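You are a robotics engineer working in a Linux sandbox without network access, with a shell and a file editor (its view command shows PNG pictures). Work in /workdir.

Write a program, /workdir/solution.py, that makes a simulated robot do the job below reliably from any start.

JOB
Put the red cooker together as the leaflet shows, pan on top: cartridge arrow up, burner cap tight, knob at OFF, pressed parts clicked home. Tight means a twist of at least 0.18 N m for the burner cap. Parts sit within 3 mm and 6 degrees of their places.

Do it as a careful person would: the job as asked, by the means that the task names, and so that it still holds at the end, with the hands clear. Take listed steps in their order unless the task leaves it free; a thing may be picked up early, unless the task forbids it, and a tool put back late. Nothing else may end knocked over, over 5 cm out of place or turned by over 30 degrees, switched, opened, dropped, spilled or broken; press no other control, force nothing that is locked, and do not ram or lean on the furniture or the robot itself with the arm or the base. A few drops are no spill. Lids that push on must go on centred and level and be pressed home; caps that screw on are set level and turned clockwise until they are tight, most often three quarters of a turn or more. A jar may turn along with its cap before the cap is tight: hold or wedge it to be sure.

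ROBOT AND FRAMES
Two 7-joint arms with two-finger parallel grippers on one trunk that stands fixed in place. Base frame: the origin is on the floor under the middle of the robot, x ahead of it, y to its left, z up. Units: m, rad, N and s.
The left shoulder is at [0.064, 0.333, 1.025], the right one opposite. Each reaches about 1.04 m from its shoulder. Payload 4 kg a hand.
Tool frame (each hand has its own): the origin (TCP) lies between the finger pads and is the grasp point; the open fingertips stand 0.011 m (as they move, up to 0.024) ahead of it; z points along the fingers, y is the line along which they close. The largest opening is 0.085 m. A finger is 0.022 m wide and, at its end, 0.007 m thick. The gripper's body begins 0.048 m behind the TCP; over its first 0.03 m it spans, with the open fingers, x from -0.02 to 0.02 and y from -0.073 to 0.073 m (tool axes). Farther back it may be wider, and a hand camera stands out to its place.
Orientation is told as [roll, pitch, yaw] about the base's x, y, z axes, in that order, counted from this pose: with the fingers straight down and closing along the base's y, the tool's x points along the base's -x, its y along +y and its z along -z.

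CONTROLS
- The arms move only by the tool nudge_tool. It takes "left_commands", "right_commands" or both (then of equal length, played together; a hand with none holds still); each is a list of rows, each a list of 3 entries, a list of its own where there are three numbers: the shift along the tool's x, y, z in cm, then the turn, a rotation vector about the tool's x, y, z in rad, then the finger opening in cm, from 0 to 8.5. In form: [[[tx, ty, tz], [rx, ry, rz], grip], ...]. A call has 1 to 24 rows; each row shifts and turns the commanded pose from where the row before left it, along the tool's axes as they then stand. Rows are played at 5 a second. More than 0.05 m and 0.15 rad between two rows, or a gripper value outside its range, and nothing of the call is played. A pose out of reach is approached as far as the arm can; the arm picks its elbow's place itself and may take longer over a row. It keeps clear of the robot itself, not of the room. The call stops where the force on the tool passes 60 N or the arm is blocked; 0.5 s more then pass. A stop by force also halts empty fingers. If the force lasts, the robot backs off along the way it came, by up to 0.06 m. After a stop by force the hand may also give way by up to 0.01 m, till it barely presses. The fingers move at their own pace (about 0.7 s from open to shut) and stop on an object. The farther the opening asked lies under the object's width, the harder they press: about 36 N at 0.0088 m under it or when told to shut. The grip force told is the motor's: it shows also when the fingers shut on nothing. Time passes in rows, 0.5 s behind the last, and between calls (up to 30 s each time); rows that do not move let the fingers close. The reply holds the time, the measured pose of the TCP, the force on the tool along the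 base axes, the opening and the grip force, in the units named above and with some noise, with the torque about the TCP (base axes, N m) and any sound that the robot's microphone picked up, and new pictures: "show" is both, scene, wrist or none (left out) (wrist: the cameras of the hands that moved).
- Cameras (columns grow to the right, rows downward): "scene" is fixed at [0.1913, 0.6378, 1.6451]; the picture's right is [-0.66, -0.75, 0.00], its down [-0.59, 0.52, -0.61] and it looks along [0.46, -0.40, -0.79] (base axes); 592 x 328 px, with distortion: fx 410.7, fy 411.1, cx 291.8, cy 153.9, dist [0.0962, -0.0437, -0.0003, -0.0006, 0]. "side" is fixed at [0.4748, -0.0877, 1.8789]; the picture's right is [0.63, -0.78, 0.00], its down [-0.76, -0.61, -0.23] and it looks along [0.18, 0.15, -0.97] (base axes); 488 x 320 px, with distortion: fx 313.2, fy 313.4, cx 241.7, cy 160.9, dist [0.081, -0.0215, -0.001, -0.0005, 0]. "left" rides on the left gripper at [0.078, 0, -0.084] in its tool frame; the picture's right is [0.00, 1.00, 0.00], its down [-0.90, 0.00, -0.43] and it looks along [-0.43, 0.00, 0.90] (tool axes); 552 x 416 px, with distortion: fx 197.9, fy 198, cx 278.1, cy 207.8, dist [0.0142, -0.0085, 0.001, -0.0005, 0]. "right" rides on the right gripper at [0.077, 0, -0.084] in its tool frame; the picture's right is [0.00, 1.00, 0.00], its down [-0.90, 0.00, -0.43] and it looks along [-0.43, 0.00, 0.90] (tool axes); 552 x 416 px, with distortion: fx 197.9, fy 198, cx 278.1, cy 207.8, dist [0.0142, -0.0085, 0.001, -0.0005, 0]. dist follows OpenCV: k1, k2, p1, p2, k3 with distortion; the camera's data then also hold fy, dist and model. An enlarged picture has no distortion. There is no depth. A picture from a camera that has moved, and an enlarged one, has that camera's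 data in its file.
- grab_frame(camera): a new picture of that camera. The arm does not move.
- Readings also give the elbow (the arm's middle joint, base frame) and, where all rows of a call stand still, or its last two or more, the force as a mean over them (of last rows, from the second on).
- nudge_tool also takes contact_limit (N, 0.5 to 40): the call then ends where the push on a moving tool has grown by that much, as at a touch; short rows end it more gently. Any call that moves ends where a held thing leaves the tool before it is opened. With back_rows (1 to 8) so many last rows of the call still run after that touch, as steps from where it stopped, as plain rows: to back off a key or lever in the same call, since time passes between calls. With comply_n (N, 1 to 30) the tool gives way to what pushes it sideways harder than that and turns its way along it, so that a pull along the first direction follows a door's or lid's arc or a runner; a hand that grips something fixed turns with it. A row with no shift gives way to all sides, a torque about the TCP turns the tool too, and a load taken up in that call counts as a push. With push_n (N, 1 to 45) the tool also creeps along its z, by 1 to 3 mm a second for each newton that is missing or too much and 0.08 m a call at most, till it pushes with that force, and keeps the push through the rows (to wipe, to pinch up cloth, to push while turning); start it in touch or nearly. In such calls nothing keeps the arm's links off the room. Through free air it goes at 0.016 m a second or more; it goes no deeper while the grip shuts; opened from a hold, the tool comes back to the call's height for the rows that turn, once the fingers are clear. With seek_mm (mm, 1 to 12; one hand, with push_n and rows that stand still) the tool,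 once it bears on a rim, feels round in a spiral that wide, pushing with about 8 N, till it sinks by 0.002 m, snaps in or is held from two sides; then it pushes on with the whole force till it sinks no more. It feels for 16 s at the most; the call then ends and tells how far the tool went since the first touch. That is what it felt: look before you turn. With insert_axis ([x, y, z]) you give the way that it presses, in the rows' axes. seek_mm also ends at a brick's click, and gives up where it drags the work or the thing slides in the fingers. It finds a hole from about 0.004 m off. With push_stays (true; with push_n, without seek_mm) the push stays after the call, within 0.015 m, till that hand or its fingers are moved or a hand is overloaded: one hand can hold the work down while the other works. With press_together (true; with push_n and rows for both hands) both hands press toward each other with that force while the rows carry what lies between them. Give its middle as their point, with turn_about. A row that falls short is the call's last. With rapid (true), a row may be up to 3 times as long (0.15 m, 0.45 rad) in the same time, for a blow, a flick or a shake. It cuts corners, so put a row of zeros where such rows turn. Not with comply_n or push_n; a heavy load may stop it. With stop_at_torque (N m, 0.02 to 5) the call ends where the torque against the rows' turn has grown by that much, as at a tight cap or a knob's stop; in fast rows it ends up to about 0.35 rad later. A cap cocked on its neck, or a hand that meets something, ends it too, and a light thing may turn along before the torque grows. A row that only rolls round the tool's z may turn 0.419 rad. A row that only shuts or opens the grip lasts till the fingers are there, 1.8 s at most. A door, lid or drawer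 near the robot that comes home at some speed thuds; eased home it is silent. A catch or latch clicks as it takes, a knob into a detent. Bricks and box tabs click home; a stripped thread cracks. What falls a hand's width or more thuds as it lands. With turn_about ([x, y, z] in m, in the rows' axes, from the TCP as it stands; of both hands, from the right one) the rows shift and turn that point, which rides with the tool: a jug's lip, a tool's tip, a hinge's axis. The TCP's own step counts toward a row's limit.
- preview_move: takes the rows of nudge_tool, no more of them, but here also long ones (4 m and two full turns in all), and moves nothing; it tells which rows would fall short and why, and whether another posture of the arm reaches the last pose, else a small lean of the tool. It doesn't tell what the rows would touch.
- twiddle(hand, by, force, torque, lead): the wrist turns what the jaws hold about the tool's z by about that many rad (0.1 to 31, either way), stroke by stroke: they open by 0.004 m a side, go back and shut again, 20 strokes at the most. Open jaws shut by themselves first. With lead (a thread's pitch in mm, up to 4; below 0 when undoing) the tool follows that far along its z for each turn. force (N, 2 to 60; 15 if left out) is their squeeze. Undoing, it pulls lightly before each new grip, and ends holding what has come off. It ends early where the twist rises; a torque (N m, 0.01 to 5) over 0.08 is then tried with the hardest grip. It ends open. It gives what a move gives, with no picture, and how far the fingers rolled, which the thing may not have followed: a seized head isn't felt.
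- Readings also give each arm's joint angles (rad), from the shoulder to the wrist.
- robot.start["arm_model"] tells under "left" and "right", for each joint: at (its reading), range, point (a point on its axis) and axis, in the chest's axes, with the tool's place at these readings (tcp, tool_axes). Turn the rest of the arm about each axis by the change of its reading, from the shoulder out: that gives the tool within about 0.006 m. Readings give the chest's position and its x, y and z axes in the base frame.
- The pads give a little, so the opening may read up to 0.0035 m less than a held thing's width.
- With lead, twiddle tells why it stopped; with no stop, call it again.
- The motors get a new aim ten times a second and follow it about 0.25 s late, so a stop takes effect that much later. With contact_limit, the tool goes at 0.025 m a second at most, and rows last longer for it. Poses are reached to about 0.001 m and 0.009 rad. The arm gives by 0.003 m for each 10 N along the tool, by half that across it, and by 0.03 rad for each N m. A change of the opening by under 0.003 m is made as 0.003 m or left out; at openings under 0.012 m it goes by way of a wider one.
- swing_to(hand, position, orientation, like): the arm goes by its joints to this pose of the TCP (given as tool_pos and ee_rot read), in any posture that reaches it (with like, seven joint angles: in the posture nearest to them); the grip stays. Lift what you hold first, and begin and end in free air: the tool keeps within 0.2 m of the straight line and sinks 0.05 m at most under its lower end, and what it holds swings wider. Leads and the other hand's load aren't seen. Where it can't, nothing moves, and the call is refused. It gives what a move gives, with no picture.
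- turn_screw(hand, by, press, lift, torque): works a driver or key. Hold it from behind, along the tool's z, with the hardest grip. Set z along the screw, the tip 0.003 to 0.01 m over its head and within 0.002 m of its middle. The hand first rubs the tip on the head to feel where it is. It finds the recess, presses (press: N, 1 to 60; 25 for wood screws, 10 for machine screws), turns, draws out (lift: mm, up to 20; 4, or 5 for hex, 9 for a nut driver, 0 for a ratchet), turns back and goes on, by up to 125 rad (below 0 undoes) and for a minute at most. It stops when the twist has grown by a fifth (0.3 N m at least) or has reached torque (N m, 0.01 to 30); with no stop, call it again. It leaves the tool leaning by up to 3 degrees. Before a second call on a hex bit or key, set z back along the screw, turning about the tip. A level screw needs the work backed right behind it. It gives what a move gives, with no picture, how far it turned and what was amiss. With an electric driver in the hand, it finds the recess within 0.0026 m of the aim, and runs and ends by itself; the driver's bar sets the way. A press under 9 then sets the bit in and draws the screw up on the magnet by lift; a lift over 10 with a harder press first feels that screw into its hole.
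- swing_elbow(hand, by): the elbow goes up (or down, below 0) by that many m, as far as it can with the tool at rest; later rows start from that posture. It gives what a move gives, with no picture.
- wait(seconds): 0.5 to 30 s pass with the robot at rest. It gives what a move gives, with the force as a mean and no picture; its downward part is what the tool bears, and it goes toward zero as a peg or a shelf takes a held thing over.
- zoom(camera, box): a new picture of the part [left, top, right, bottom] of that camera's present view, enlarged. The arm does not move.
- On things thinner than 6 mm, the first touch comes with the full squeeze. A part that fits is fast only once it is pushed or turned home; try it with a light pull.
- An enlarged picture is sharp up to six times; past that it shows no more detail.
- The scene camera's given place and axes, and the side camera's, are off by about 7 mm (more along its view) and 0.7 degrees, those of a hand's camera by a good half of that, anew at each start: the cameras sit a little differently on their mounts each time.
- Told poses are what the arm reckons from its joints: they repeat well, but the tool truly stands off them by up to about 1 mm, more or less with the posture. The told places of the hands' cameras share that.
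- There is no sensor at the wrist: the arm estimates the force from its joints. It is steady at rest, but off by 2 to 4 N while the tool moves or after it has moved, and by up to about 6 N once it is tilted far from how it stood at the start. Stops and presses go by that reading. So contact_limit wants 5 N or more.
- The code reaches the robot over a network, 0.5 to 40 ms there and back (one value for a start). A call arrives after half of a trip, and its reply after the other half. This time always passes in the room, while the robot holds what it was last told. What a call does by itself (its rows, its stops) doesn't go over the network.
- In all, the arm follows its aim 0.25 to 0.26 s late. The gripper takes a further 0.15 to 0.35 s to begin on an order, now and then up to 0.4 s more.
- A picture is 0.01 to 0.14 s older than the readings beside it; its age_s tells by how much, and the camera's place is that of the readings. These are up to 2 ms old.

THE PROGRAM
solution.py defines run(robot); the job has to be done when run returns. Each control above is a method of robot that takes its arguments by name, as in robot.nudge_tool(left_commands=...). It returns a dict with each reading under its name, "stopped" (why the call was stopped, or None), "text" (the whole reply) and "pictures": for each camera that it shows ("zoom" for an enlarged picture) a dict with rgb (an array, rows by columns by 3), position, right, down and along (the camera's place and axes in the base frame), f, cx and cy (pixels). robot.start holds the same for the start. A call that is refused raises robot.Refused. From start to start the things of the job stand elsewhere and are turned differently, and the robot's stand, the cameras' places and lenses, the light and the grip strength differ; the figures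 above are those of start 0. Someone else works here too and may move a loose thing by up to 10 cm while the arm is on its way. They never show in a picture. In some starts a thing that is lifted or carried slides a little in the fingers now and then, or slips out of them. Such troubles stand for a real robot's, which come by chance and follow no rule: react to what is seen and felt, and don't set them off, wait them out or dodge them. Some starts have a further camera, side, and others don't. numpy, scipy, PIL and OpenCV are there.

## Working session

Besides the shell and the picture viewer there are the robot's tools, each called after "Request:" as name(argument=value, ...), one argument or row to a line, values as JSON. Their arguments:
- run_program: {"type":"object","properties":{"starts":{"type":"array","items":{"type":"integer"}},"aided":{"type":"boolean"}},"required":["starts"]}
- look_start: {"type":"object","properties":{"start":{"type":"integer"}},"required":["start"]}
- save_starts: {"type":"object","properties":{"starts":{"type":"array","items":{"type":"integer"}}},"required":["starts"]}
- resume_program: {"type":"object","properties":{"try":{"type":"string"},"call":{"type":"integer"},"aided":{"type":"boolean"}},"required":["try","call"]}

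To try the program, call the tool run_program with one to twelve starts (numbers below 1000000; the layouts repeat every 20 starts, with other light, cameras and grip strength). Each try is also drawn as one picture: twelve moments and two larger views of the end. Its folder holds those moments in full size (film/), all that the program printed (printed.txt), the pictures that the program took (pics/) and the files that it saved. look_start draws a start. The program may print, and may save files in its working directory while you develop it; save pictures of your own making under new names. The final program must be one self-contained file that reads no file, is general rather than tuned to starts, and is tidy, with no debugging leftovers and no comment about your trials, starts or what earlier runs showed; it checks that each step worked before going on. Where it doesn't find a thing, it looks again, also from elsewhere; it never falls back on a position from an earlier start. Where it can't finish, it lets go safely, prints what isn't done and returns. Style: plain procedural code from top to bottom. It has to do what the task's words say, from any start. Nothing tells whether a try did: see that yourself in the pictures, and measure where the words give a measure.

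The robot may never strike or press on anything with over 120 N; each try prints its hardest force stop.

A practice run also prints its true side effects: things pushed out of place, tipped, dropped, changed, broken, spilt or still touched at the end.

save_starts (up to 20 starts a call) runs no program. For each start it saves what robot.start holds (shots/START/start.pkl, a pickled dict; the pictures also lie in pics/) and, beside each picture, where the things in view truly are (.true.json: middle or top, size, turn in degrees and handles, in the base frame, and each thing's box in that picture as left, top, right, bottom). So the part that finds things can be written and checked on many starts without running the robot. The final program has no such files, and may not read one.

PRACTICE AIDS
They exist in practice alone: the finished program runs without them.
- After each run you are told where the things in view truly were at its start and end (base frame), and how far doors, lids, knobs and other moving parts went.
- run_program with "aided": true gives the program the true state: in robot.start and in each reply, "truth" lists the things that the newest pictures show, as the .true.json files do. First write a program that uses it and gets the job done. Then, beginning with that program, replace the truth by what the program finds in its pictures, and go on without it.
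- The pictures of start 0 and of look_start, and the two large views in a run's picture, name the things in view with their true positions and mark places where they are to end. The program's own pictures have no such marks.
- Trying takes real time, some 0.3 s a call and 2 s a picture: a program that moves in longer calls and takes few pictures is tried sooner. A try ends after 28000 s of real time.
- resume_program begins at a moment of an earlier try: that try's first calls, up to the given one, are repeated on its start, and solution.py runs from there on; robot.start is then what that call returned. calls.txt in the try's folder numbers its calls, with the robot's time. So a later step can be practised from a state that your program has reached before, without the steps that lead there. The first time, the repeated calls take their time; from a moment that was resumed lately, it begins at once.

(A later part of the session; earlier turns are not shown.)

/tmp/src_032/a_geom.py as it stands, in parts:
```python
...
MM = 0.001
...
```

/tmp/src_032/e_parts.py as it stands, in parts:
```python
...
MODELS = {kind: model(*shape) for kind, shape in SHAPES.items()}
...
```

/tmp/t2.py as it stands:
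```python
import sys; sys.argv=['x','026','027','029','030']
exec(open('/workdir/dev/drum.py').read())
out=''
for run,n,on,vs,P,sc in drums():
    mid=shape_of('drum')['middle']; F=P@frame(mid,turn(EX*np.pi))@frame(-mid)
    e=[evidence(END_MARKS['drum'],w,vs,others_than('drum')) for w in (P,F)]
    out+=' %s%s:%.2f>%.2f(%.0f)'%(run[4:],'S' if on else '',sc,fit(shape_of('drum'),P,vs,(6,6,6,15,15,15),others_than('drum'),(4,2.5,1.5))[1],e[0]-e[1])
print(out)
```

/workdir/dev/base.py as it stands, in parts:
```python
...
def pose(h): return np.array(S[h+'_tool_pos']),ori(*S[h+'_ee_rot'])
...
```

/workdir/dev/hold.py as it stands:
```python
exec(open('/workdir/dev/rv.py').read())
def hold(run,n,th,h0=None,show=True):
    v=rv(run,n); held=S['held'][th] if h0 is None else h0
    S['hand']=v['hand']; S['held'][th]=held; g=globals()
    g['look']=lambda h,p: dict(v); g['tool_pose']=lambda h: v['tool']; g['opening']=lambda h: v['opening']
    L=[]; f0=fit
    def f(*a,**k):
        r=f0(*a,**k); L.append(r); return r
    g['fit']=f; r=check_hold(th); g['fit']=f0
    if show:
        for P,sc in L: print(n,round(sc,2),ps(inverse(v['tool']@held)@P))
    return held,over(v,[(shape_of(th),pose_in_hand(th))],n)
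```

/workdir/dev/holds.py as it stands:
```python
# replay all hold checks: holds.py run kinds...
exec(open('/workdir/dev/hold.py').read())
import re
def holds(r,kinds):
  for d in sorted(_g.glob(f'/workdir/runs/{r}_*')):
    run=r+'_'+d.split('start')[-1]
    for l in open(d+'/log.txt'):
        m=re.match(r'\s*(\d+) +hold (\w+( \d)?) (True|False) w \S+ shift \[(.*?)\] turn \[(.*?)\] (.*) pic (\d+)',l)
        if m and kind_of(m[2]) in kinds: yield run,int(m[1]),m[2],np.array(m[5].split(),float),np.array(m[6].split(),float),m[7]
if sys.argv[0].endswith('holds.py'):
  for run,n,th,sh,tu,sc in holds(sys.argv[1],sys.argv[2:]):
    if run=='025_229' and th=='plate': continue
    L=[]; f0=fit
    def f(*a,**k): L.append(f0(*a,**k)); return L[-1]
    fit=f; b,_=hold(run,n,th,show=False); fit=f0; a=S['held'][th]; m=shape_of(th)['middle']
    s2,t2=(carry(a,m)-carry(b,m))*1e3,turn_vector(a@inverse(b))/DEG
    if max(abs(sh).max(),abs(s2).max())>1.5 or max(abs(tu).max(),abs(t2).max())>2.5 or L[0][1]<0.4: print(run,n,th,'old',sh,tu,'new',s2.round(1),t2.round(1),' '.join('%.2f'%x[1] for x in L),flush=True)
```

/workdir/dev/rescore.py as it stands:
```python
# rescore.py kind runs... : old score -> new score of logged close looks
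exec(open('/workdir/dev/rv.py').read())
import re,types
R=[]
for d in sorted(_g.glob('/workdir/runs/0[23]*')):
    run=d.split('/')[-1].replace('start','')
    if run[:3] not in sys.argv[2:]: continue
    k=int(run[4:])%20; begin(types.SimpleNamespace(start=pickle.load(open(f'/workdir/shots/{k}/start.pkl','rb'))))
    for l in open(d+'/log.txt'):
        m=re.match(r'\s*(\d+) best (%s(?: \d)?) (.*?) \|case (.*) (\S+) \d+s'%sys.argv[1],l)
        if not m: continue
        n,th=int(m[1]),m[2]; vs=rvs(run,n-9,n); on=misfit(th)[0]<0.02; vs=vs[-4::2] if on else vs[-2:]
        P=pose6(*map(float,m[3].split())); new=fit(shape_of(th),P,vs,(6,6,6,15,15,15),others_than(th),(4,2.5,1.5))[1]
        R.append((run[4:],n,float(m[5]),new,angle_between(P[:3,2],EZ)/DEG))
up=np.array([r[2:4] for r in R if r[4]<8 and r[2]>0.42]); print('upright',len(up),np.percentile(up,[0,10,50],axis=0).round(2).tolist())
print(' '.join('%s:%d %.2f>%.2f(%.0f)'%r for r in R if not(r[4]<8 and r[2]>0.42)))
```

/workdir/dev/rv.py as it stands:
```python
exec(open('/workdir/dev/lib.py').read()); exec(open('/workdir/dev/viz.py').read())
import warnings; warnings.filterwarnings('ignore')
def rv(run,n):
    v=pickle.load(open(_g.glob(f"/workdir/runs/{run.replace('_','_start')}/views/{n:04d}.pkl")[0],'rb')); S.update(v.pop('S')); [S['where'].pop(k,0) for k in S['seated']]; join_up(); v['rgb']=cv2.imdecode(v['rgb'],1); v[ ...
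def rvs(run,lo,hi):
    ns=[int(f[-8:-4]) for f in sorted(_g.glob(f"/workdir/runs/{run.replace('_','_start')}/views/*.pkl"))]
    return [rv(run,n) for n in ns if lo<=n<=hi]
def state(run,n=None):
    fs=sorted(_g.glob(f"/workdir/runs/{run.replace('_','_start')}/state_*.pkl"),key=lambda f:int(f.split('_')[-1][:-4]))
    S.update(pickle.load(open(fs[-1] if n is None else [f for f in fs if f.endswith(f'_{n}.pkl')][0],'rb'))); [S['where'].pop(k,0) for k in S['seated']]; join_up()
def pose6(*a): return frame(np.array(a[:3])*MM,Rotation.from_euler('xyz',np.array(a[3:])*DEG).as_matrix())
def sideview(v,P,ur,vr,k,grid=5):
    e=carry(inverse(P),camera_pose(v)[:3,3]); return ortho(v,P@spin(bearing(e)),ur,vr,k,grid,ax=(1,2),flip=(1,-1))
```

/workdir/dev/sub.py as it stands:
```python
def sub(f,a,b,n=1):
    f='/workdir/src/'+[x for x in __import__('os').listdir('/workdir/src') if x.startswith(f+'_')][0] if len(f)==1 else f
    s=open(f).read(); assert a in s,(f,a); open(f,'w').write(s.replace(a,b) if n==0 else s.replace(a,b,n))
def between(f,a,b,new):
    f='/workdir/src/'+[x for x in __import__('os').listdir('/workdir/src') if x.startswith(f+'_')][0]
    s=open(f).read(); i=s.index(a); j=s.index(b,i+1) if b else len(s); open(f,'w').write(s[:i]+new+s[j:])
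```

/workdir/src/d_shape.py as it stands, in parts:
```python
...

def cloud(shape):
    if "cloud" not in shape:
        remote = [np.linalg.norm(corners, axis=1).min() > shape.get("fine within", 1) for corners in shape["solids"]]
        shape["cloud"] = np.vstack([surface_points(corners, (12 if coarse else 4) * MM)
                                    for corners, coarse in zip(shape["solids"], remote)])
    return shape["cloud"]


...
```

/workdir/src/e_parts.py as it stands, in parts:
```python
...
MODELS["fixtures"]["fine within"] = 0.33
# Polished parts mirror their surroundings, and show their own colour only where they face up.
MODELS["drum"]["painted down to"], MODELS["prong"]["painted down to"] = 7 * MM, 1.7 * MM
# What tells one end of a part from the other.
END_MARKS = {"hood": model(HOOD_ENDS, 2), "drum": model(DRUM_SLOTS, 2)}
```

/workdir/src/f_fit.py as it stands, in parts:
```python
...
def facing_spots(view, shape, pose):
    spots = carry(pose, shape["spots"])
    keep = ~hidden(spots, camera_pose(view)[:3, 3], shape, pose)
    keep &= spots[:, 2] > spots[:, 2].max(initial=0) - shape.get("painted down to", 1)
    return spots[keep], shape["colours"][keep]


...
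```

```bash
cd /workdir && cat src/j_plan.py
```

```text
# ---------------------------------------------------------------- grips and seats

def grips(width, tips, tilts, turns=(0,), seats=True, cost=0, base=STILL):
    """Ways to hold a part: the middle of the finger tips at `tips` (mm), the tool tilted about the closing line."""
    found = []
    for tilt, side, yaw in itertools.product(tilts, (0, np.pi), turns):
        axes = turn(EY * tilt * DEG) @ FINGERS_DOWN @ turn(EZ * side)
        pose = spin(yaw * DEG) @ base @ frame(np.array(tips) * MM - axes[:, 2] * finger_tip(width * MM), axes)
        found.append({"pose": pose, "width": width * MM, "seats": seats, "cost": cost + (tilt / 30) ** 2 * (abs(tilt) <= 30)})
    return found


def side_grips(width, lowest, past, tilts, **more):
    """Grips on a round part that may be lying: the pads end `lowest` over its foot and `past` beyond its axis."""
    return [grip for tilt in tilts for grip in
            grips(width, (10 * abs(np.cos(tilt * DEG)) - past, 0, lowest + 10 * np.sin(tilt * DEG)), [tilt], **more)]


def end_grips(length, pasts, **more):
    """Grips on both ends of a lying part."""
    base = frame(EZ * length * MM / 2, LENGTHWISE)
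    return [grip for past in pasts for grip in grips(length, (0, 0, -past), [0], base=base, seats=False, cost=8 / past, **more)]


def corner_grips(kind, slant):
    """Grips on a lying round part from corner to corner. It may swing into line, and is then held by its least width."""
    axes = LENGTHWISE @ turn(EZ * slant * DEG)
    corners, least = MODELS[kind]["corners"] @ axes, np.ptp(MODELS[kind]["corners"][:, 0])
    low, high = (corners[abs(corners[:, 1] - end) < 0.3 * MM].mean(0) for end in np.sort(corners[:, 1])[[0, -1]])
    (askew, width, _), base = abs(high - low) / MM, frame(axes @ (low + high) / 2, axes)
    return [{**grip, "least": least} for aside in (-3, 0, 3) if askew < 15
            for grip in grips(width, (aside, 0, -3.5), (-26, -13, 0, 13, 26), base=base, seats=False,
                              cost=askew / 3 + abs(aside))]


def flat_grips(width, base):
    """Grips on two edges of a prong that lies flat. Only the slanting ones can stand it up."""
    return [grip for side, (tilt, out, down), (spare, cost) in itertools.product(
                (-1, 1), ((35, 6.4, 8), (45, 4.9, 7.8), (55, 3.8, 7), (90, -1.2, 0)), ((0, 2), (0.9, 4)))
            for grip in grips(width, (side * (out + spare), 0, -down), [side * tilt], base=base, seats=tilt < 90, cost=cost)]


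AROUND, LENGTHWISE = np.arange(0, 360, 15), np.array([EY, EZ, EX]).T
PRONG_EDGES = frame((-0.45 * MM, 0, 42.2 * MM), turn(EY * 4.9 * DEG)) @ spin(-np.pi / 2)
PRONG_NECK = frame((7.2 * MM, 0, 20.5 * MM), turn(EY * 2.4 * DEG)) @ spin(-np.pi / 2)
PAN_WALL = frame((0, 57.4 * MM, 42 * MM), turn(EX * -2.8 * DEG))
GRIPS = {"pin": grips(12, (0, 0, 19), (0, 15)) + side_grips(12, 13, 5, (35, 45, 55), cost=1) + end_grips(40, (5, 2.5))
         + [grip for lowest, cost in ((9, 0), (-8, 2), (20, 2))
            for grip in side_grips(12, lowest, 5, (70, 90, 110), seats=False, cost=cost)],
         "drum": grips(52, (0, 0, 8), (0, 10, 20)) + side_grips(52, 2, 13, (45, 60, 90, 135), seats=False) + end_grips(26, [2]),
         "cap": grips(55.6, (0, 0, 4), [0]) + side_grips(55.6, 2, 10, (10, 20, 45), seats=False),
         "plate": grips(11, (74, 0, 4), [0], [45]) + grips(11, (74, 0, 6), (-12, 12), [45], cost=2),
         "prong": grips(4, (10, 0, 25), range(-30, 31, 10))
         + grips(65.3, (0, 0, -5.5), range(-18, 19, 6), base=PRONG_EDGES, cost=1)
         + flat_grips(65.3, PRONG_EDGES) + flat_grips(46.6, PRONG_NECK),
         "cartridge": grips(65, (-10, 0, 56), [90], AROUND) + grips(65, (-8, 0, 56), (60, 75, 105, 120), AROUND[::2], cost=0.5),
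         "hood": grips(15.4, (0, 0, 49), [0]) + grips(15.4, (0, 0, 52), (-25, -12, 12, 25)),
         "lever": grips(18, (0, 0, 7), (0, 12, 24)) + side_grips(18, 2, 8, (35, 45, 55, 70, 90, 110), seats=False)
         + side_grips(18, 2, 8, [135], seats=False, cost=2) + end_grips(24, (8, 4)),
         "knob": grips(10, (0, 0, 15.5), [0]) + grips(10, (0, 0, 18), (-24, -12, 12, 24)) + end_grips(28, [10], turns=AROUND[::2])
         + side_grips(32, 1.5, 10, (10, 30), seats=False, turns=AROUND)
         + side_grips(32, 1.5, 14, (45, 60, 90, 135), seats=False, turns=AROUND),
         "pan": [grip for tilt in (-30, -15, 0, 15, 30)
                 for grip in grips(5, (-14 * np.tan(tilt * DEG), 0, 0), [tilt], AROUND[4:-3] - 90, base=PAN_WALL)]}
ROUND, PRESSED = ("pin", "drum", "cap", "lever"), ("pin", "lever", "knob")
# Turns about its own axis that leave a part as it was.
SAME = {**dict.fromkeys(ROUND, AROUND), "plate": (0, 90, 180, 270)}
# How far the tool may be twisted off a grip for the pick (degrees); the part falls into line.
SKEWS = {"pin": (0, -10, 10, -20, 20, -30, 30), "lever": (0, -10, 10, -20, 20)}
REGRIP_COST = 6


def spare_grips(kind):
    """Second-rate grips for tight places: the usual ones off centre or less deep, and those from corner to corner."""
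    step, shallow = (22 if kind == "cartridge" else 5) * MM, (0 if kind == "prong" else 2.5) * MM
    found = [{**grip, "pose": grip["pose"] @ frame((k * step, 0, -back)), "cost": grip["cost"] + 2 * abs(k) + back / MM}
             for grip in GRIPS[kind] for k in (-1, 0, 1) for back in {0, shallow}]
    return found + [grip for slant in range(-60, 61, 6) if kind in SKEWS for grip in corner_grips(kind, slant)]


def seat(x, y, z, yaw=0):
    return frame((x * MM, y * MM, z * MM)) @ spin(yaw * DEG)


# Each part's place on the case, how far over it (mm) the part comes free, and how far over it the part has found its way in.
SEATS = {"pin": (seat(*SOCKET, 40.3), 9, 5), "drum": (seat(*BURNER, 45.5), 38, 6), "cap": (seat(*BURNER, 72.2), 11, 7),
         "plate": (seat(*BURNER, 50), 36, 6),
         **{name: (seat(*BURNER, 53, yaw) @ seat(67, 0, 0), 9, 6) for name, yaw in zip(PRONGS, (-45, -135, 45, 135))},
         "cartridge": (seat(85, BAY_AXIS, 48.6) @ frame(axes=turn(EY * -np.pi / 2)), 45, 5),
         "hood": (seat(17.5, BAY_AXIS + 0.3, 40.1), 42, 3.5), "lever": (seat(*LOCK_PEG, 62.5), 13, 8),
         "knob": (seat(*KNOB_PEG, 62.5, 180), 13, 8), "pan": (seat(*BURNER, 98, 110), 6, 6)}


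def seat_of(thing):
    """Where a part is to go; the prongs follow the plate's play in the case."""
    on_plate = thing in PRONGS and "plate" in S["seated"]
    return S["where"]["case"] @ (S["seated"]["plate"] @ inverse(SEATS["plate"][0]) if on_plate else STILL) @ SEATS[thing][0]


def alike(thing, pose):
    """The poses in which a part looks the same; a round part that leans is counted from its level diameter."""
    if kind_of(thing) in ROUND and abs(pose[2, 2]) < 0.995:
        pose = pose @ spin(bearing(pose[2, :2]))
    return np.array([pose @ spin(yaw * DEG) for yaw in SAME.get(kind_of(thing), (0,))])


# ---------------------------------------------------------------- planning a pick and place

def backed(pose, distance):
    """The tool pose drawn back, as nearly upward as the pads' faces allow."""
    return shifted(pose, distance * unit(EZ - pose[2, 1] * pose[:3, 1]))


def pose_costs(hand, poses, width, rise):
    """How awkward each tool pose is; endless where it is out of reach or in the ground."""
    margin = np.minimum(reach_margin(hand, poses), reach_margin(hand, poses + frame(EZ * rise) - STILL) + 0.1)
    costs = np.where(margin > 0, 1.5 * (1 - margin) ** 2 + 2 * (1 + poses[:, 2, 2]) + (poses[:, 2, 1] / 0.25) ** 2, np.inf)
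    able = poses[np.isfinite(costs)]
    points = hand_shape(width)["corners"] @ able[:, :3, :3].transpose(0, 2, 1) + able[:, None, :3, 3]
    costs[np.isfinite(costs)] += np.where((points[..., 2] > ground(points) + 0.3 * MM).all(1), 0, np.inf)
    return costs


def pick_poses(thing, poses, grip):
    """Tool poses that take the part at any of its poses, the grips they end in, and how much they are skewed."""
    skews = np.array(SKEWS.get(thing, [0]) if abs(grip["pose"][2, 1]) < 0.1 else [0]) * DEG
    picks = (poses @ grip["pose"])[:, None] @ np.array([spin(skew) for skew in skews])
    return picks.reshape(-1, 4, 4), np.tile(abs(skews), len(poses))


def clearest(poses, costs, extra, width, things, limit):
    """The cheapest of the poses once crowding is counted in: cost, index and the opening to come and go with."""
    best = (limit, None, None)
    for k in np.argsort(costs)[:24]:
        if costs[k] >= best[0]:
            break
        shut = gap(hand_shape(width), poses[k], things, 7 * MM, 0.3 * MM)
        for spare in (8 * MM, 5.5 * MM, 3.5 * MM) if shut > 1.5 * MM else ():
            wide, room = min(width + 2 * (spare + extra[k]), 0.085), min(shut, spare - MM)
            for distance in (0, 0.01, 0.025, 0.045):
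                if room > 1.5 * MM:
                    room = min(room, gap(hand_shape(wide), backed(poses[k], distance), things, 7 * MM, 0.3 * MM))
            if room > 1.5 * MM:
                best = min(best, (costs[k] + 14 * MM / room - 2, k, wide), key=lambda item: item[0])
            if room >= spare - MM - 1e-9:
                break
    return best


def plan_move(thing, goals, later, choices, things, limit, tries=60):
    """The easiest way to take a part to a goal by one of the (hand, grip) choices; `later` is what each goal leaves to do."""
    starts, options, best = alike(thing, S["where"][thing]), [], {"cost": limit}
    for hand, grip in choices:
        picks, skews = pick_poses(thing, starts, grip)
        pick_costs = pose_costs(hand, picks, grip["width"], 0.02) + 4 * skews + 0.3 * (hand != S["hand"])
        if np.isfinite(pick_costs.min()):
            place_costs = pose_costs(hand, goals @ grip["pose"], grip["width"], 0.04) + grip["cost"] + later
            options.append((pick_costs.min() + place_costs.min(), hand, grip, picks, skews, pick_costs, place_costs))
    for bound, hand, grip, picks, skews, pick_costs, place_costs in sorted(options, key=lambda option: option[0])[:tries]:
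        if bound >= best["cost"]:
            break
        extra = 12 * MM * np.tan(skews) + grip["width"] / 2 * (1 / np.cos(skews) - 1)
        pick_cost, i, wide = clearest(picks, pick_costs, extra, grip["width"], things, best["cost"] - place_costs.min())
        if i is not None:
            cost, j, release = clearest(goals @ grip["pose"], place_costs + pick_cost, np.zeros(len(goals)),
                                        grip["width"], things, best["cost"])
            if j is not None:
                best = {"cost": cost, "hand": hand, "grip": grip, "pick": picks[i], "wide": wide, "goal": goals[j],
                        "release": release}
    return best


def free_spots(thing, things):
    """Some open places on the board, well apart."""
    board, radius = S["where"]["board"], min(shape_of(thing)["radius"], 0.055)
    spots = grid(np.arange(-0.14, 0.1, 0.015), np.arange(-0.44, 0.45, 0.015), [0])
    inland = np.min(np.array([0.165, 0.46]) - abs(spots[:, :2]), axis=1)
    spots = carry(board, spots)
    room = cKDTree(things.data[::5, :2]).query(spots[:, :2])[0] - radius
    merit = np.minimum(room, 0.05) + 0.5 * np.minimum(inland, 0.06) - 0.1 * np.linalg.norm(spots - middle_of(thing), axis=1)
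    chosen = []
    for k in np.argsort(-merit):
        if room[k] > 0.012 and inland[k] > radius + 0.01 and all(np.linalg.norm(spots[k] - other) > 0.045 for other in chosen):
            chosen.append(spots[k])
    return chosen[:16]


def rests_for(thing, things):
    """Poses in which a part may be put down to be taken anew."""
    kind, shape = kind_of(thing), shape_of(thing)
    turns = {"prong": yaws(12) + ON_EITHER_FACE[::3], "cartridge": lying(12, 6), "knob": yaws(12) + lying(8, 2),
             **dict.fromkeys(("pin", "drum", "lever"), yaws(12) + lying(12))}.get(kind, yaws(12))
    rests = [shifted(resting(shape, axes), place) for place in free_spots(thing, things) for axes in turns]
    points, footprints = cloud(shape)[::len(cloud(shape)) // 600 + 1], cKDTree(things.data[::5, :2])
    return np.array([pose for pose in rests
                     if footprints.query(carry(pose, points)[:, :2], distance_upper_bound=0.012)[0].min() > 0.012])


def work_left(thing, rests, goals, later, choices, things, limit):
    """For each rest, about what it costs to take the part on from there to one of the goals."""
    left = np.full(len(rests), np.inf)
    for hand, grip in choices:
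        costs = pose_costs(hand, goals @ grip["pose"], grip["width"], 0.04) + grip["cost"] + later + REGRIP_COST
        cost = clearest(goals @ grip["pose"], costs, np.zeros(len(goals)), grip["width"], things, limit)[0]
        if cost < limit:
            costs = cost + pose_costs(hand, rests @ grip["pose"], grip["width"], 0.02)
            better = np.flatnonzero(costs < np.minimum(left, limit))
            points = carry(grip["pose"], cloud(hand_shape(grip["width"]))[::50])
            points = points @ rests[better, :3, :3].transpose(0, 2, 1) + rests[better, None, :3, 3]
            roomy = better[(things.query(points, distance_upper_bound=0.02)[0] > 0.02).all(1)]
            left[roomy] = costs[roomy]
    if kind_of(thing) in ROUND:
        group = np.unique(np.round(rests[:, :3, 2:].reshape(-1, 6), 3) + 0, axis=0, return_inverse=True)[1].ravel()
        left = np.array([left[group == k].min() for k in group])
    return left


def plan(thing):
    """The next move for a part: to its seat, or to a rest where it can be taken better. None if there is no way."""
    things, every = obstacles(thing), list(itertools.product(HANDS, GRIPS[kind_of(thing)]))
    goals, choices = alike(thing, seat_of(thing)), [(hand, grip) for hand, grip in every if grip["seats"]]
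    best, later = {**plan_move(thing, goals, 0, choices, things, 75), "seats": True}, 0
    rests = rests_for(thing, things) if best["cost"] > REGRIP_COST + 2 else ()
    for moves in (1, 2, 3):
        if len(rests) == 0 or len(goals) == 0 or best["cost"] < REGRIP_COST * moves + 2:
            break
        later = work_left(thing, rests, goals, later, choices, things, best["cost"] - 1)
        goals, later, choices = rests[np.isfinite(later)], later[np.isfinite(later)], every
        found = plan_move(thing, goals, later, choices, things, best["cost"]) if len(goals) else best
        best = {**found, "seats": False} if found["cost"] < best["cost"] else best
    return best if "hand" in best else None


def plan_shift(thing):
    """Any way at all to take a part out of a tight place and put it down in the open."""
    things, choices = obstacles(thing), list(itertools.product(HANDS, spare_grips(kind_of(thing))))
    rests = rests_for(thing, things)
    found = plan_move(thing, rests, 0, choices, things, 60, len(choices)) if len(rests) else {}
    return {**found, "seats": False} if "hand" in found else None


def lies_under_something(thing):
    """Whether a small part, lifted straight up, would catch on another."""
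    shape, middle = shape_of(thing), middle_of(thing)
    points = middle + 0.93 * (carry(S["where"][thing], cloud(shape)) - middle) + 0.01 * EZ
    return thing in PRESSED and any(hidden(points, middle + 10 * EZ, *other).any() for other in others_than(thing))


def plan_rake(thing):
    """A way to draw a small part out of a tight place between the open fingers. Only loose parts may be nudged."""
    shape, middle = shape_of(thing), middle_of(thing)
    points = carry(S["where"][thing], shape["corners"])
    if thing in PRONGS and S["where"][thing][2, 2] > 0.9:
        return None
    things, fixed = obstacles(thing), obstacles(thing, *set(SEATS) - set(PRONGS))
    footprints, ways = cKDTree(fixed.data[:, :2]), []
    steps = np.arange(-2, 3)
    for hand, yaw, tilt, aside in itertools.product(HANDS, AROUND * DEG, steps * 13 * DEG, steps * 3.5 * MM):
        level = S["where"]["board"][:3, :3] @ turn(EZ * yaw)
        axes, wide = level @ turn(EY * tilt) @ FINGERS_DOWN, 2 * abs((points - middle) @ level[:, 1]).max() + 7 * MM
        tips = np.r_[middle[:2], points[:, 2].min() + MM + 8.5 * MM * abs(np.sin(tilt))] + aside * level[:, 0]
        first = frame(tips - finger_tip(0.012) * axes[:, 2], axes)
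        if wide > 0.085 or reach_margin(hand, first) < 0.1 or gap(hand_shape(wide), first, things, 2 * MM, 0.3 * MM) < 1.5 * MM:
            continue
        start = min(gap(hand_shape(wide), backed(first, distance), things, 6 * MM, 0.3 * MM)
                    for distance in (0, 0.01, 0.025, 0.045))
        for sign in (-1, 1):
            room, cost = start, abs(aside) / (7 * MM) + pose_costs(hand, first[None], wide, 0.02)[0]
            for distance in sign * np.arange(1, 11) * 0.01:
                last, end = shifted(first, distance * level[:, 1]), middle + distance * level[:, 1]
                room = min(room, gap(hand_shape(wide), last, fixed, 6 * MM, 0.3 * MM))
                if room < 1.5 * MM or reach_margin(hand, last) < 0 or ground(end) != ground(middle):
                    break
                cost += 0.2 + (gap(hand_shape(wide), last, things, 2 * MM, 0) < 2 * MM)
                if abs(distance) > 0.025 and footprints.query(end[:2])[0] > shape["radius"] + 8 * MM:
                    ways.append({"cost": cost + 14 * MM / room, "hand": hand, "wide": wide, "first": first, "last": last})
                    break
    return min(ways, key=lambda way: way["cost"], default=None)
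```

```bash
cd /workdir && python3 - <<'E'
exec(open('dev/sub.py').read())
sub('f','''    keep &= spots[:, 2] > spots[:, 2].max(initial=0) - shape.get("painted down to", 1)
''','''    if "facing" in shape:
        keep &= shape["facing"] @ pose[2, :3] > 0.7
''')
sub('d','''def cloud(shape):''','''def spot_normals(shape):
    depths = shape["spots"] @ shape["planes"][:, :3].T + shape["planes"][:, 3]
    nearest = np.maximum.reduceat(depths, shape["first"], axis=1).min(1, keepdims=True)
    return shape["planes"][abs(depths - nearest).argmin(1), :3]


def cloud(shape):''')
sub('e','''MODELS["drum"]["painted down to"], MODELS["prong"]["painted down to"] = 7 * MM, 1.7 * MM
''','''MODELS["drum"]["facing"], MODELS["prong"]["facing"] = spot_normals(MODELS["drum"]), spot_normals(MODELS["prong"])
''')
E
cat dev/lib.py | head -20; python3 - <<'E'
exec(open('/workdir/dev/rv.py').read())
print(MODELS['prong']['facing'].round(1).tolist()); print(MODELS['drum']['facing'].round(1)[::6].tolist())
E
(timeout 550 python3 dev/holds.py 031 prong 2>&1 | cut -c1-130 | tail -40) ; python3 dev/rescore.py prong 031 | cut -c1-600; python3 /tmp/t2.py | cut -c1-900
```

```text
import glob as _g, pickle, json, time, sys, os
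for _f in sorted(_g.glob('/workdir/src/[a-y]_*.py')): exec(compile(open(_f).read(),_f,'exec'))
np.set_printoptions(precision=4,suppress=True,linewidth=200)
def T(name,r=None):
    r=r or S['robot'].start
    return [t for t in r['truth'] if name in t['name']]
def rundir(d):
    if d=='last': return sorted(_g.glob('/workdir/runs/*'))[-1]
    return d if os.path.exists(d) else _g.glob('/workdir/runs/'+d+'*')[0]
[[-0.0, 0.0, 1.0], [-0.0, 0.0, 1.0], [-0.0, 0.0, 1.0], [-0.0, 0.0, 1.0], [-0.0, 0.0, 1.0], [-0.0, 0.0, 1.0], [-0.0, 0.0, 1.0], [-0.0, 0.0, 1.0], [-0.0, 0.0, 1.0], [-0.0, 0.0, 1.0], [-0.0, 0.0, 1.0], [-0.0, 0.0, 1.0], [-0.0, 0.0, 1.0], [-0.0, -1.0, 0.0], [-0.0, -1.0, 0.0], [-0.0, -1.0, 0.0], [-0.0, -1.0, 0.0], [-0.0, -1.0, 0.0], [-0.0, -1.0, 0.0], [-0.0, -1.0, 0.0], [-0.0, -1.0, 0.0], [0.0, 1.0, -0.0], [0.0, 1.0, -0.0], [0.0, 1.0, -0.0], [0.0, 1.0, -0.0], [0.0, 1.0, -0.0], [0.0, 1.0, -0.0], [0.0, 1.0, -0.0], [0.0, 1.0, -0.0]]
[[-0.0, 0.0, 1.0], [-0.0, 0.0, 1.0], [-0.0, 0.0, 1.0], [0.0, 0.0, -1.0], [0.0, 0.0, -1.0], [0.0, 0.0, -1.0], [1.0, 0.2, -0.0], [0.2, 1.0, -0.0], [-1.0, 0.2, 0.0], [-0.6, -0.8, 0.0], [0.8, -0.6, 0.0]]
031_302 316 prong 3 old [0.  0.1 3.1] [-0.3 -2.5 -0.1] new [0.  0.1 3.1] [-0.3 -2.4  0.2] 0.52 0.55 0.64 0.62 0.66 0.66 0.55 0.46 
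031_302 349 prong 4 old [ 0.7  0.2 -4.4] [0.1 1.9 0. ] new [ 0.8  0.2 -4.4] [0.1 1.8 0. ] 0.40 0.44 0.47 0.80 0.80 0.80 0.80 0.68 
031_304 294 prong 3 old [ 2.  -0.3  0.3] [ 0.3  5.1 -0.5] new [ 2.  -0.3  0.3] [ 0.3  5.  -0.5] 0.62 0.37 0.34 0.66 0.67 0.67 0.67
031_305 291 prong 2 old [ 0.1 -0.2 -0.4] [0.4 0.2 0.4] new [ 0.1 -0.1 -0.4] [0.2 0.3 0.4] 0.37 0.32 0.37 0.37 0.37 0.38 0.37 0.28 
031_308 273 prong 2 old [ 0.2  0.1 -0.2] [-0.3 -0.1  0. ] new [ 0.2  0.1 -0.2] [-0.3 -0.1  0. ] 0.38 0.39 0.34 0.38 0.35 0.38 0.36
031_308 303 prong 3 old [ 0.6 -0.  -0.4] [-0.7 -1.4  0.3] new [ 0.6 -0.  -0.4] [-0.7 -1.4  0.3] 0.37 0.42 0.42 0.42 0.41 0.41 0.37
031_308 316 prong 3 old [4.  0.2 7. ] [ 0.3  6.7 -0.3] new [4.  0.2 6.9] [ 0.3  6.7 -0.3] 0.47 0.73 0.72 0.72 0.72 0.63 0.73 0.62 
031_308 328 prong 3 old [-3.6 -0.1  2.9] [-0.1 -0.4  0.1] new [-0.3 -0.1 -0.2] [ 0.  -1.1  0.5] 0.59 0.62 0.64 0.65 0.70 0.65 0.65
031_308 392 prong 4 old [ 2.1  0.3 -7. ] [0.3 3.9 0.3] new [ 2.   0.2 -7.4] [0.3 2.4 0.5] 0.41 0.43 0.52 0.81 0.81 0.43 0.80 0.66 
031_313 310 prong 2 old [-0.2  0.1 -0. ] [ 0.  -0.  -0.2] new [-0.2  0.1 -0. ] [ 0.  -0.  -0.2] 0.40 0.34 0.38 0.40 0.35 0.38 0.39
031_313 379 prong 4 old [ 0.5  0.1 -4.2] [ 0.3  3.2 -0.2] new [ 0.5  0.1 -4.2] [ 0.3  3.2 -0.2] 0.38 0.44 0.55 0.79 0.79 0.79 0.79
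031_314 283 prong 2 old [1.8 0.1 1.5] [-0.1 -1.   0.2] new [1.8 0.1 1.5] [-0.1 -0.9  0.2] 0.46 0.46 0.46 0.40 0.46 0.46 0.46 0.35 
upright 66 [[0.66, 0.66], [0.7, 0.7], [0.79, 0.79]]
304:307 0.39>0.72(90) 304:307 0.39>0.73(90) 304:315 0.37>0.69(90) 304:315 0.37>0.69(90) 304:319 0.20>0.13(94) 304:319 0.32>0.31(61) 304:323 0.37>0.69(90) 304:323 0.37>0.69(90) 304:327 0.14>0.23(82) 304:327 0.37>0.37(158) 304:331 0.19>0.19(162) 304:331 0.24>0.24(112) 304:335 0.08>0.09(92) 304:335 0.31>0.32(146) 304:366 0.52>0.71(90) 304:366 0.52>0.71(90)
 240:0.71>0.71(48) 240S:0.75>0.75(37) 241:0.74>0.75(52) 241S:0.85>0.85(25) 242:0.81>0.80(46) 242S:0.89>0.88(27) 244:0.68>0.67(56) 244S:0.77>0.76(32) 245:0.66>0.66(58) 245S:0.84>0.85(27) 248:0.72>0.71(57) 248S:0.87>0.87(35) 249:0.80>0.80(26) 249S:0.82>0.82(35) 250:0.74>0.73(55) 250S:0.83>0.83(41) 243:0.75>0.74(41) 243S:0.81>0.81(16) 246:0.73>0.73(43) 246S:0.82>0.82(34) 247:0.73>0.73(45) 247S:0.79>0.79(29) 251:0.75>0.75(48) 251S:0.83>0.83(38) 252:0.72>0.72(54) 252S:0.78>0.78(36) 253:0.71>0.71(50) 253S:0.77>0.77(47) 254:0.74>0.73(58) 254S:0.84>0.85(32) 255:0.66>0.65(53) 255S:0.81>0.81(48) 256:0.69>0.68(42) 256S:0.88>0.88(31) 257:0.76>0.74(48) 257S:0.81>0.82(38) 263:0.72>0.72(50) 263:0.64>0.63(-42) 263S:0.80>0.80(-21) 266:0.79>0.79(49) 266S:0.86>0.86(46) 269:0.80>0.80(42) 269S:0.83>0.84(47) 271:0.82>0.82(42) 271:0.36>0.69(-22) 271:0.37>0.68(-25) 271:0.42>0.31(22) 271:0.56>0.55(34) 275:0.74>0
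```

```bash
cd /workdir && cat runs/03[01]_*/log.txt | grep -o "hold prong . \(True\|False\) w [-0-9.]*" | awk '{print $4,$6}' | sort | uniq -c | sort -k3 -n | awk '{printf "%s:%s x%s  ",$2,$3,$1}'; echo; cat dev/debug.py | cut -c1-220; python3 - <<'E'
exec(open('/workdir/dev/hold.py').read())
ims=[]
for run,n,th in (('031_305',291,'prong 2'),('031_304',265,'prong 2'),('031_313',379,'prong 4'),('031_310',270,'prong 2')):
    v=rv(run,n); ims.append(cv2.resize(v['rgb'],(400,400)))
cv2.imwrite('/tmp/o.png',np.hstack(ims)[...,::-1])
E
```

```text
True:3.8 x6  True:4.0 x72  True:4.1 x12  True:4.2 x12  True:46.8 x2  True:65.1 x1  True:65.3 x1  True:65.5 x8  True:65.6 x11  True:65.7 x17  

# ======== dev harness (not part of the final program)
import warnings; warnings.filterwarnings('ignore')
import pickle, time, os, glob as _g, traceback
exec(open('/workdir/dev/viz.py').read())
np.set_printoptions(precision=1,suppress=True,linewidth=200)
DBG={'n':0,'pic':0,'t0':time.time(),'depth':0,'allfits':[]}
def log(*a):
    with open('log.txt','a') as f: print(f"{DBG['n']:4d}",*a,file=f)
def note(*a): log('  NOTE',*[round(x*1e3,1) if isinstance(x,float) else x for x in a])
def pc(P): return ' '.join(f'{x:.1f}' for x in ps(P))
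def rel(P): return pc(inverse(S['where']['case'])@P)
def pic(name,views,items,others=()):
    DBG['pic']+=1; os.makedirs('dbg',exist_ok=True)
    ims=[over(v,items,f"{DBG['n']} {name}",others) for v in views]
    cv2.imwrite(f"dbg/{DBG['pic']:03d}_{name.split()[0]}.jpg",np.hstack(ims),[1,88]); return DBG['pic']
class Counted:
    def __init__(s,r): s.r=r; s.start=r.start; s.Refused=r.Refused
    def __getattr__(s,name):
        def f(**k):
            out=getattr(s.r,name)(**k); DBG['n']+=1
            with open('replies.txt','a') as g: print('#####',DBG['n'],name,{a:(b if 'commands' not in a else len(b)) for a,b in k.items()},'\n',out['text'],file=g)
            if name not in('zoom','grab_frame'):
                h=S['hand']; o={a:b for a,b in k.items() if 'commands' not in a and a!='insert_axis'}
                txt=[l for l in out['text'].split('\n') if not l.startswith(('t:','left','right','chest'))]
                if (o and name=='nudge_tool') or out['stopped'] or any(w in out['text'] for w in('sound','reach','click','heard')):
                    log('   ',name,o if name=='nudge_tool' else '','F',np.array(out[h+'_contact_force']),'w %.1f'%(out[h+'_width']*1e3),'|',' '.join(txt).replace('the force on the tool changed by as much as was asked; th
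            return out
        return f
def wrapped(name,after):
    f=globals()[name]
    def g(*a,**k):
        t=time.time(); r=f(*a,**k); after(r,time.time()-t,*a,**k); return r
    globals()[name]=g
_look=look
def look(h,p):
    v=_look(h,p); v['call']=DBG['n']; DBG['last']=(DBG.get('last',[])+[v])[-3:]
    os.makedirs('views',exist_ok=True)
    with open(f"views/{DBG['n']:04d}.pkl",'wb') as f: pickle.dump({**v,'loads':0,'rgb':cv2.imencode('.jpg',v['rgb'],[1,97])[1],'S':{k:S[k] for k in S if k not in('robot','read','cooker')}},f)
    return v
_fit=fit
def fit(*a,**k):
    r=_fit(*a,**k); DBG['allfits'].append(r[1]); DBG['fits']=(DBG.get('fits',[])+[r[1]])[-6:]; return r
def fits(n): return ' '.join(f'{x:.2f}' for x in DBG.get('fits',[])[-n:])
wrapped('spot_in',lambda r,dt,th,*a,**k: log('spot',th,bool(r) and pc(r[0][0]),[round(x[1],2) for x in r[1:]],round(r[0][1],2) if r else 0,f'{dt:.0f}s'))
wrapped('best_pose',lambda r,dt,th,views,*a,**k: log('best',th,r[0] is not None and pc(r[0])+' |case '+rel(r[0]),'%.2f'%r[1],f'{dt:.0f}s','pic',r[0] is not None and pic(th,views,[(shape_of(th),r[0])],others_than(th))))
wrapped('tune_mount',lambda r,dt,h,*a: log('mount',h,'case',pc(r)))
wrapped('plan',lambda r,dt,th: log('PLAN',th,r and (r['hand'],'seat' if r['seats'] else 'rest '+pc(r['goal']),'cost %.1f'%r['cost'],'tilt %.0f'%(angle_between(r['grip']['pose'][:3,2],-EZ)/DEG),'w %.0f/%.0f/%.0f'%(r['grip
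_check=check_hold
def check_hold(th):
    b=S['held'][th].copy(); n=DBG['n']; k0=len(DBG['allfits']); r=_check(th); DBG['stayed']='%.2f'%(DBG['allfits'][k0:] or [0])[0]; a=S['held'][th]; m=shape_of(th)['middle']
    log('  hold',th,r,'w %.1f'%(opening(S['hand'])*1e3),'shift',(carry(a,m)-carry(b,m))*1e3,'turn',turn_vector(a@inverse(b))/DEG,DBG.get('stayed'),'%.2f'%max(DBG['allfits'][k0:] or [0]),'pic',DBG['n']>n and pic('hold',DB
_recheck=refit_case
def refit_case(vs,near):
    b=S['where']['case'].copy(); r=_recheck(vs,near)
    log('  case',r,'moved',pc(inverse(b)@S['where']['case']),'to',(S['where']['case'][:3,3]*1e3),fits(1),'pic',pic('case',vs[-2:],[(shape_of('case'),S['where']['case'])],others_than('case'))); return r
wrapped('take_hold',lambda r,dt,th,*a: log('  took',th,r,'w %.1f'%(opening(S['hand'])*1e3),'t=%.0f'%S['read']['t']))
wrapped('plan_rake',lambda r,dt,th: log('RAKE',th,r and (r['hand'],'cost %.1f'%r['cost'],pc(r['first']),pc(r['last'])),f'{dt:.0f}s'))
wrapped('true_up',lambda r,dt,h,*a: log('trueup',h,r,fits(3)))
wrapped('note_loss',lambda r,dt,th: log('  LOST',th))
wrapped('find_case',lambda r,dt: log('  FIND CASE',r,pc(S['where']['case'])))
wrapped('screw_on',lambda r,dt,*a: log('  screwed',r,rel(tool_pose(S['hand']))))
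wrapped('travel',lambda r,dt,h,g: r or log('  TRAVEL FAILED',h,pc(g)))
wrapped('is_home',lambda r,dt,th: log('  home?',th,r,np.array(misfit(th))*[1e3,1e3,1/DEG]) if misfit(th)[0]<0.03 else None)
def checkpoint(name):
    pickle.dump({k:v for k,v in S.items() if k not in('robot','read','cooker')},open(f"state_{DBG['n']}.pkl",'wb'))
    log('=====',name,'call',DBG['n'],'t=%.0f real %.0f'%(S['read']['t'],time.time()-DBG['t0']))
_assemble=assemble
def assemble(th):
    if th in S['seated']: return True
    if th==CONF.get('stop'): raise SystemExit
    if th in CONF.get('skip',()): return True
    if th in CONF.get('once',()): CONF['left']=1
    r=_assemble(th); CONF.pop('left',0); checkpoint(f'{th} {r}'); DBG.setdefault('res',[]).append(th+('' if r else ' FAILED'))
    return r or CONF.get('go_on',False)
_plan=plan
def plan(th):
    if CONF.get('left')==0: return None
    return _plan(th)
def _tried(r,dt,*a):
    if 'left' in CONF: CONF['left']-=1
wrapped('put_on_seat',_tried)
_stock=take_stock
def take_stock():
    if 'state' in CONF:
        st=pickle.load(open(CONF['state'],'rb')); S.update(st); [S['where'].pop(k,0) for k in S['seated']]; join_up(); DBG['n']=int(CONF['state'].split('_')[-1][:-4]); return True
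    r=_stock(); checkpoint('stock'); return r
_run=run
def run(robot):
    try: _run(Counted(robot))
    except SystemExit: pass
    except Exception: log(traceback.format_exc()); print(traceback.format_exc()[-400:])
    log('END real %.0f cpu %.0f mem %.0f'%(time.time()-DBG['t0'],time.process_time(),__import__('resource').getrusage(0).ru_maxrss/1e3))
    if CONF: print([r for r in DBG.get('res',[]) if 'FAIL' in r])
_begin=begin
def begin(robot):
    if 'state' not in CONF: return _begin(robot)
    S.clear(); S.update(robot=robot,read=dict(robot.start),fast={})
wrapped('unwind',lambda r,dt,h: r and log('  UNWOUND',h,S['read'][h+'_joint angles'],pc(tool_pose(h))))
wrapped('plan_shift',lambda r,dt,th: log('SHIFT',th,r and (r['hand'],'rest '+pc(r['goal']),'cost %.1f'%r['cost'],'w %.0f/%.0f/%.0f'%(r['grip']['width']*1e3,r['wide']*1e3,r['release']*1e3),'pick',pc(r['pick'])),f'{dt:.0f}
_follow=follow
def follow(hand,poses,rest=1,**o):
    if 'drops' in CONF and 'todo' not in DBG:
        k=int(os.getcwd().split('start')[-1].split('/')[0]) if 'start' in os.getcwd() else 0
        DBG['rng']=np.random.default_rng(k or int(abs(sum(S['robot'].start['left_joint angles']))*1e3)+int(S['robot'].start['pictures']['scene']['rgb'].sum()%1000))
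        DBG['todo']=list(CONF['drops'].get(k) or DBG['rng'].choice(list(SEATS),3,replace=False)); log('DROPS',os.getcwd(),DBG['todo'])
    th=next(iter(S['held']),None)
    if th in DBG.get('todo',()) and not o and np.linalg.norm(poses[-1][:3,3]-tool_pose(hand)[:3,3])>0.09:
        DBG['todo'].remove(th); _follow(hand,poses[:1+int(DBG['rng'].uniform(0.15,0.95)*len(poses))]); g=S['grip'][hand]
        log('  TEST DROP',th,pc(pose_in_hand(th))); set_grip(hand,min(opening(hand)+0.012,0.085)); play(hand,[STILL]*2); set_grip(hand,g); return False
    return _follow(hand,poses,rest,**o)

wrapped('set_into',lambda r,dt,th,goal,*a: note('into',th,r,(pose_in_hand(th)-goal)[:3,3]*1e3))
_letgo=let_go
def let_go(th,w):
    if np.linalg.norm((pose_in_hand(th)-seat_of(th))[:2,3])<0.01: note('fastened',th,S['fast'].get(th),(pose_in_hand(th)-seat_of(th))[2,3])
    _letgo(th,w)
```

View /tmp/o.png

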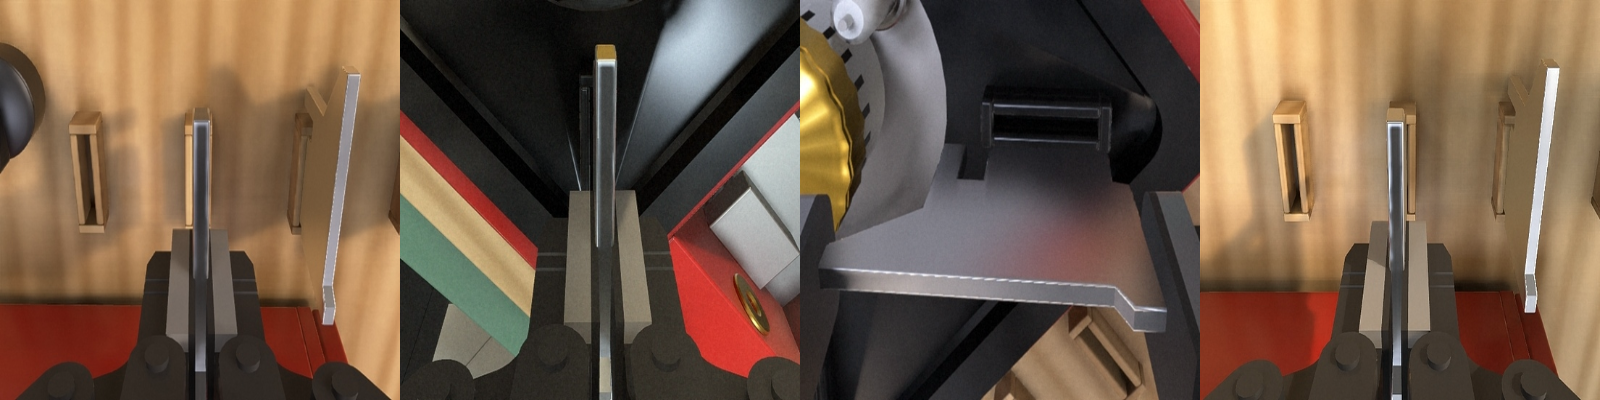

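```bash
cd /workdir && python3 - <<'E'
exec(open('dev/sub.py').read())
sub('f','''        keep &= shape["facing"] @ pose[2, :3] > 0.7
''','''        keep &= (shape["facing"] @ pose[2, :3] > 0.7) & (not view["loads"])
''')
sub('e','''# Polished parts mirror their surroundings, and show their own colour only where they face up.
''','''# Polished parts mirror their surroundings: they show their own colour only where they face up, and not in the hand.
''')
E
(for r in 030 031; do timeout 550 python3 dev/holds.py $r prong drum 2>&1 | cut -c1-140 | tail -40 > /tmp/h_$r.txt & done; wait); cat /tmp/h_030.txt /tmp/h_031.txt
```

```text
030_283 306 prong 3 old [ 1.2 -0.5  0.4] [ 0.5  4.1 -0.6] new [ 1.2 -0.5  0.4] [ 0.5  4.1 -0.6] 0.59 0.43 0.37 0.62 0.62 0.62 0.62 0.56 0.54
030_286 350 prong 3 old [ 1.8 -0.4  0.4] [ 0.6  4.5 -0.7] new [ 1.8 -0.4  0.5] [ 0.6  5.  -1. ] 0.63 0.43 0.41 0.67 0.67 0.67 0.67 0.60 0.56
030_289 360 prong 4 old [ 0.9  0.1 -4.6] [0.6 2.7 0.3] new [ 0.9  0.1 -4.6] [0.6 2.7 0.4] 0.42 0.35 0.45 0.68 0.67 0.67 0.67 0.60 0.58
030_292 293 prong 2 old [-0.6  0.1  0.2] [-0.1 -0.8 -0.1] new [-0.6  0.1  0.2] [-0.  -0.8 -0.1] 0.38 0.26 0.47 0.47 0.40 0.40 0.41 0.34 0.41
031_302 316 prong 3 old [0.  0.1 3.1] [-0.3 -2.5 -0.1] new [0.  0.1 3.1] [-0.3 -2.4  0.2] 0.48 0.54 0.62 0.62 0.57 0.62 0.51 0.42 0.46
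031_302 349 prong 4 old [ 0.7  0.2 -4.4] [0.1 1.9 0. ] new [ 0.8  0.2 -4.4] [0.1 1.8 0. ] 0.39 0.38 0.43 0.71 0.71 0.71 0.71 0.59 0.58
031_304 294 prong 3 old [ 2.  -0.3  0.3] [ 0.3  5.1 -0.5] new [ 2.  -0.3  0.3] [ 0.3  5.  -0.5] 0.62 0.43 0.34 0.66 0.66 0.66 0.66 0.61 0.56
031_308 316 prong 3 old [4.  0.2 7. ] [ 0.3  6.7 -0.3] new [-2.8 -0.   1.2] [  0.3 -10.    0. ] 0.45 0.53 0.55 0.56 0.58 0.58 0.56 0.48 0.44
031_308 328 prong 3 old [-3.6 -0.1  2.9] [-0.1 -0.4  0.1] new [-0.3 -0.1 -0.2] [ 0.  -1.1  0.5] 0.55 0.50 0.50 0.40 0.64 0.60 0.60 0.52 0.44
031_308 392 prong 4 old [ 2.1  0.3 -7. ] [0.3 3.9 0.3] new [ 2.   0.2 -7.4] [0.3 2.4 0.5] 0.40 0.26 0.25 0.69 0.69 0.43 0.69 0.57 0.56
031_313 379 prong 4 old [ 0.5  0.1 -4.2] [ 0.3  3.2 -0.2] new [ 0.5  0.1 -4.2] [ 0.3  3.2 -0.2] 0.39 0.39 0.49 0.71 0.71 0.71 0.71 0.59 0.59
031_314 126 drum old [0.4 0.  2. ] [ 0.   0.4 -0. ] new [0.4 0.  2. ] [ 0.   0.4 -0. ] 0.70 0.34 0.38 0.70 0.70 0.70 0.70 0.70 0.21
031_314 283 prong 2 old [1.8 0.1 1.5] [-0.1 -1.   0.2] new [1.8 0.1 1.5] [-0.1 -0.9  0.2] 0.66 0.37 0.67 0.66 0.66 0.66 0.59 0.53 0.52
```

```bash
cd /workdir && W=170 dev/lg 031_308 296 345 | grep -v "nudge_tool" | cut -c1-170; python3 - <<'E'
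exec(open('/workdir/dev/hold.py').read())
ims=[]
for run,n,th in (('031_308',316,'prong 3'),('031_308',328,'prong 3'),('030_292',293,'prong 2')):
    ims.append(hold(run,n,th,show=False)[1])
cv2.imwrite('/tmp/o.png',np.hstack(ims))
E
```

```text
 301 took prong 3 True w 4.0 t=613
 302 {cl14} F [-0.4 1.1 -1.9] w 4.0 | 
 303 hold prong 3 True w 4.0 shift [ 0.6 -0. -0.4] turn [-0.7 -1.4 0.3] 0.37 0.42 pic 42
 306 hold prong 3 True w 4.0 shift [ 0.2 0. -0.3] turn [-0.1 -0.8 0.2] 0.57 0.74 pic 43
 308 case True moved -0.4 0.3 -0.0 -0.0 0.0 0.0 to [685.5 125. 752.3] 0.74 pic 44
 312 {cl6} F [-1. -0.2 2.7] w 4.0 | row 3 : TOUCH
 313 {'push_n': 10, 'seek_mm': 4} F [-4.3 -3.3 8.9] w 4.0 | the left tool went since the first touch: [-0.0014, -0.0001, -0.0011]
 314 {cl6} F [-3.1 -4.1 1.8] w 4.0 | row 4 : TOUCH
 314 NOTE into prong 3 False [-1.3 -0.4 13.5]
 315 {cl14} F [ 0.5 -0.5 -1.1] w 4.0 | 
 316 hold prong 3 True w 4.0 shift [4. 0.2 7. ] turn [ 0.3 6.7 -0.3] 0.47 0.73 pic 45
 318 hold prong 3 True w 4.0 shift [-0.1 0.1 0.3] turn [-0. 0. -0.2] 0.75 0.75 pic 46
 320 case True moved -0.4 0.3 0.5 0.0 0.0 0.6 to [685.1 125.3 752.8] 0.67 pic 47
 324 {cl6} F [ 0. -3. 2.] w 4.0 | row 4 : TOUCH
 325 {'push_n': 10, 'seek_mm': 4} F [-3.4 1.2 9. ] w 4.0 | the left tool went since the first touch: [0.0053, 0.0074, -0.0002]
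 326 {cl6} F [-0.3 -0.6 -0.4] w 4.0 | row 5 : TOUCH
 326 NOTE into prong 3 False [10.3 9.5 14.5]
 327 {cl14} F [ 1.3 -1.7 -2.9] w 4.0 | 
 328 hold prong 3 True w 4.0 shift [-3.6 -0.1 2.9] turn [-0.1 -0.4 0.1] 0.54 0.70 pic 48
 331 hold prong 3 True w 4.0 shift [ 0.1 0. -0. ] turn [ 0.1 0.3 -0.2] 0.42 0.42 pic 49
 335 {cl6} F [-0.9 -0.3 2.8] w 4.0 | row 7 : TOUCH
 335 NOTE into prong 3 True [ 0.7 -0.1 0.7]
 341 spot case 685.2 125.2 751.5 -0.1 -0.6 0.3 [0.44, 0.43, 0.26] 0.68 7s
 341 case True moved -0.4 -0.1 -0.3 -0.0 -0.0 -0.4 to [684.6 125.2 752.5] 0.67 pic 50
 341 FIND CASE True 684.6 125.2 752.5 -0.0 -0.0 0.2
```

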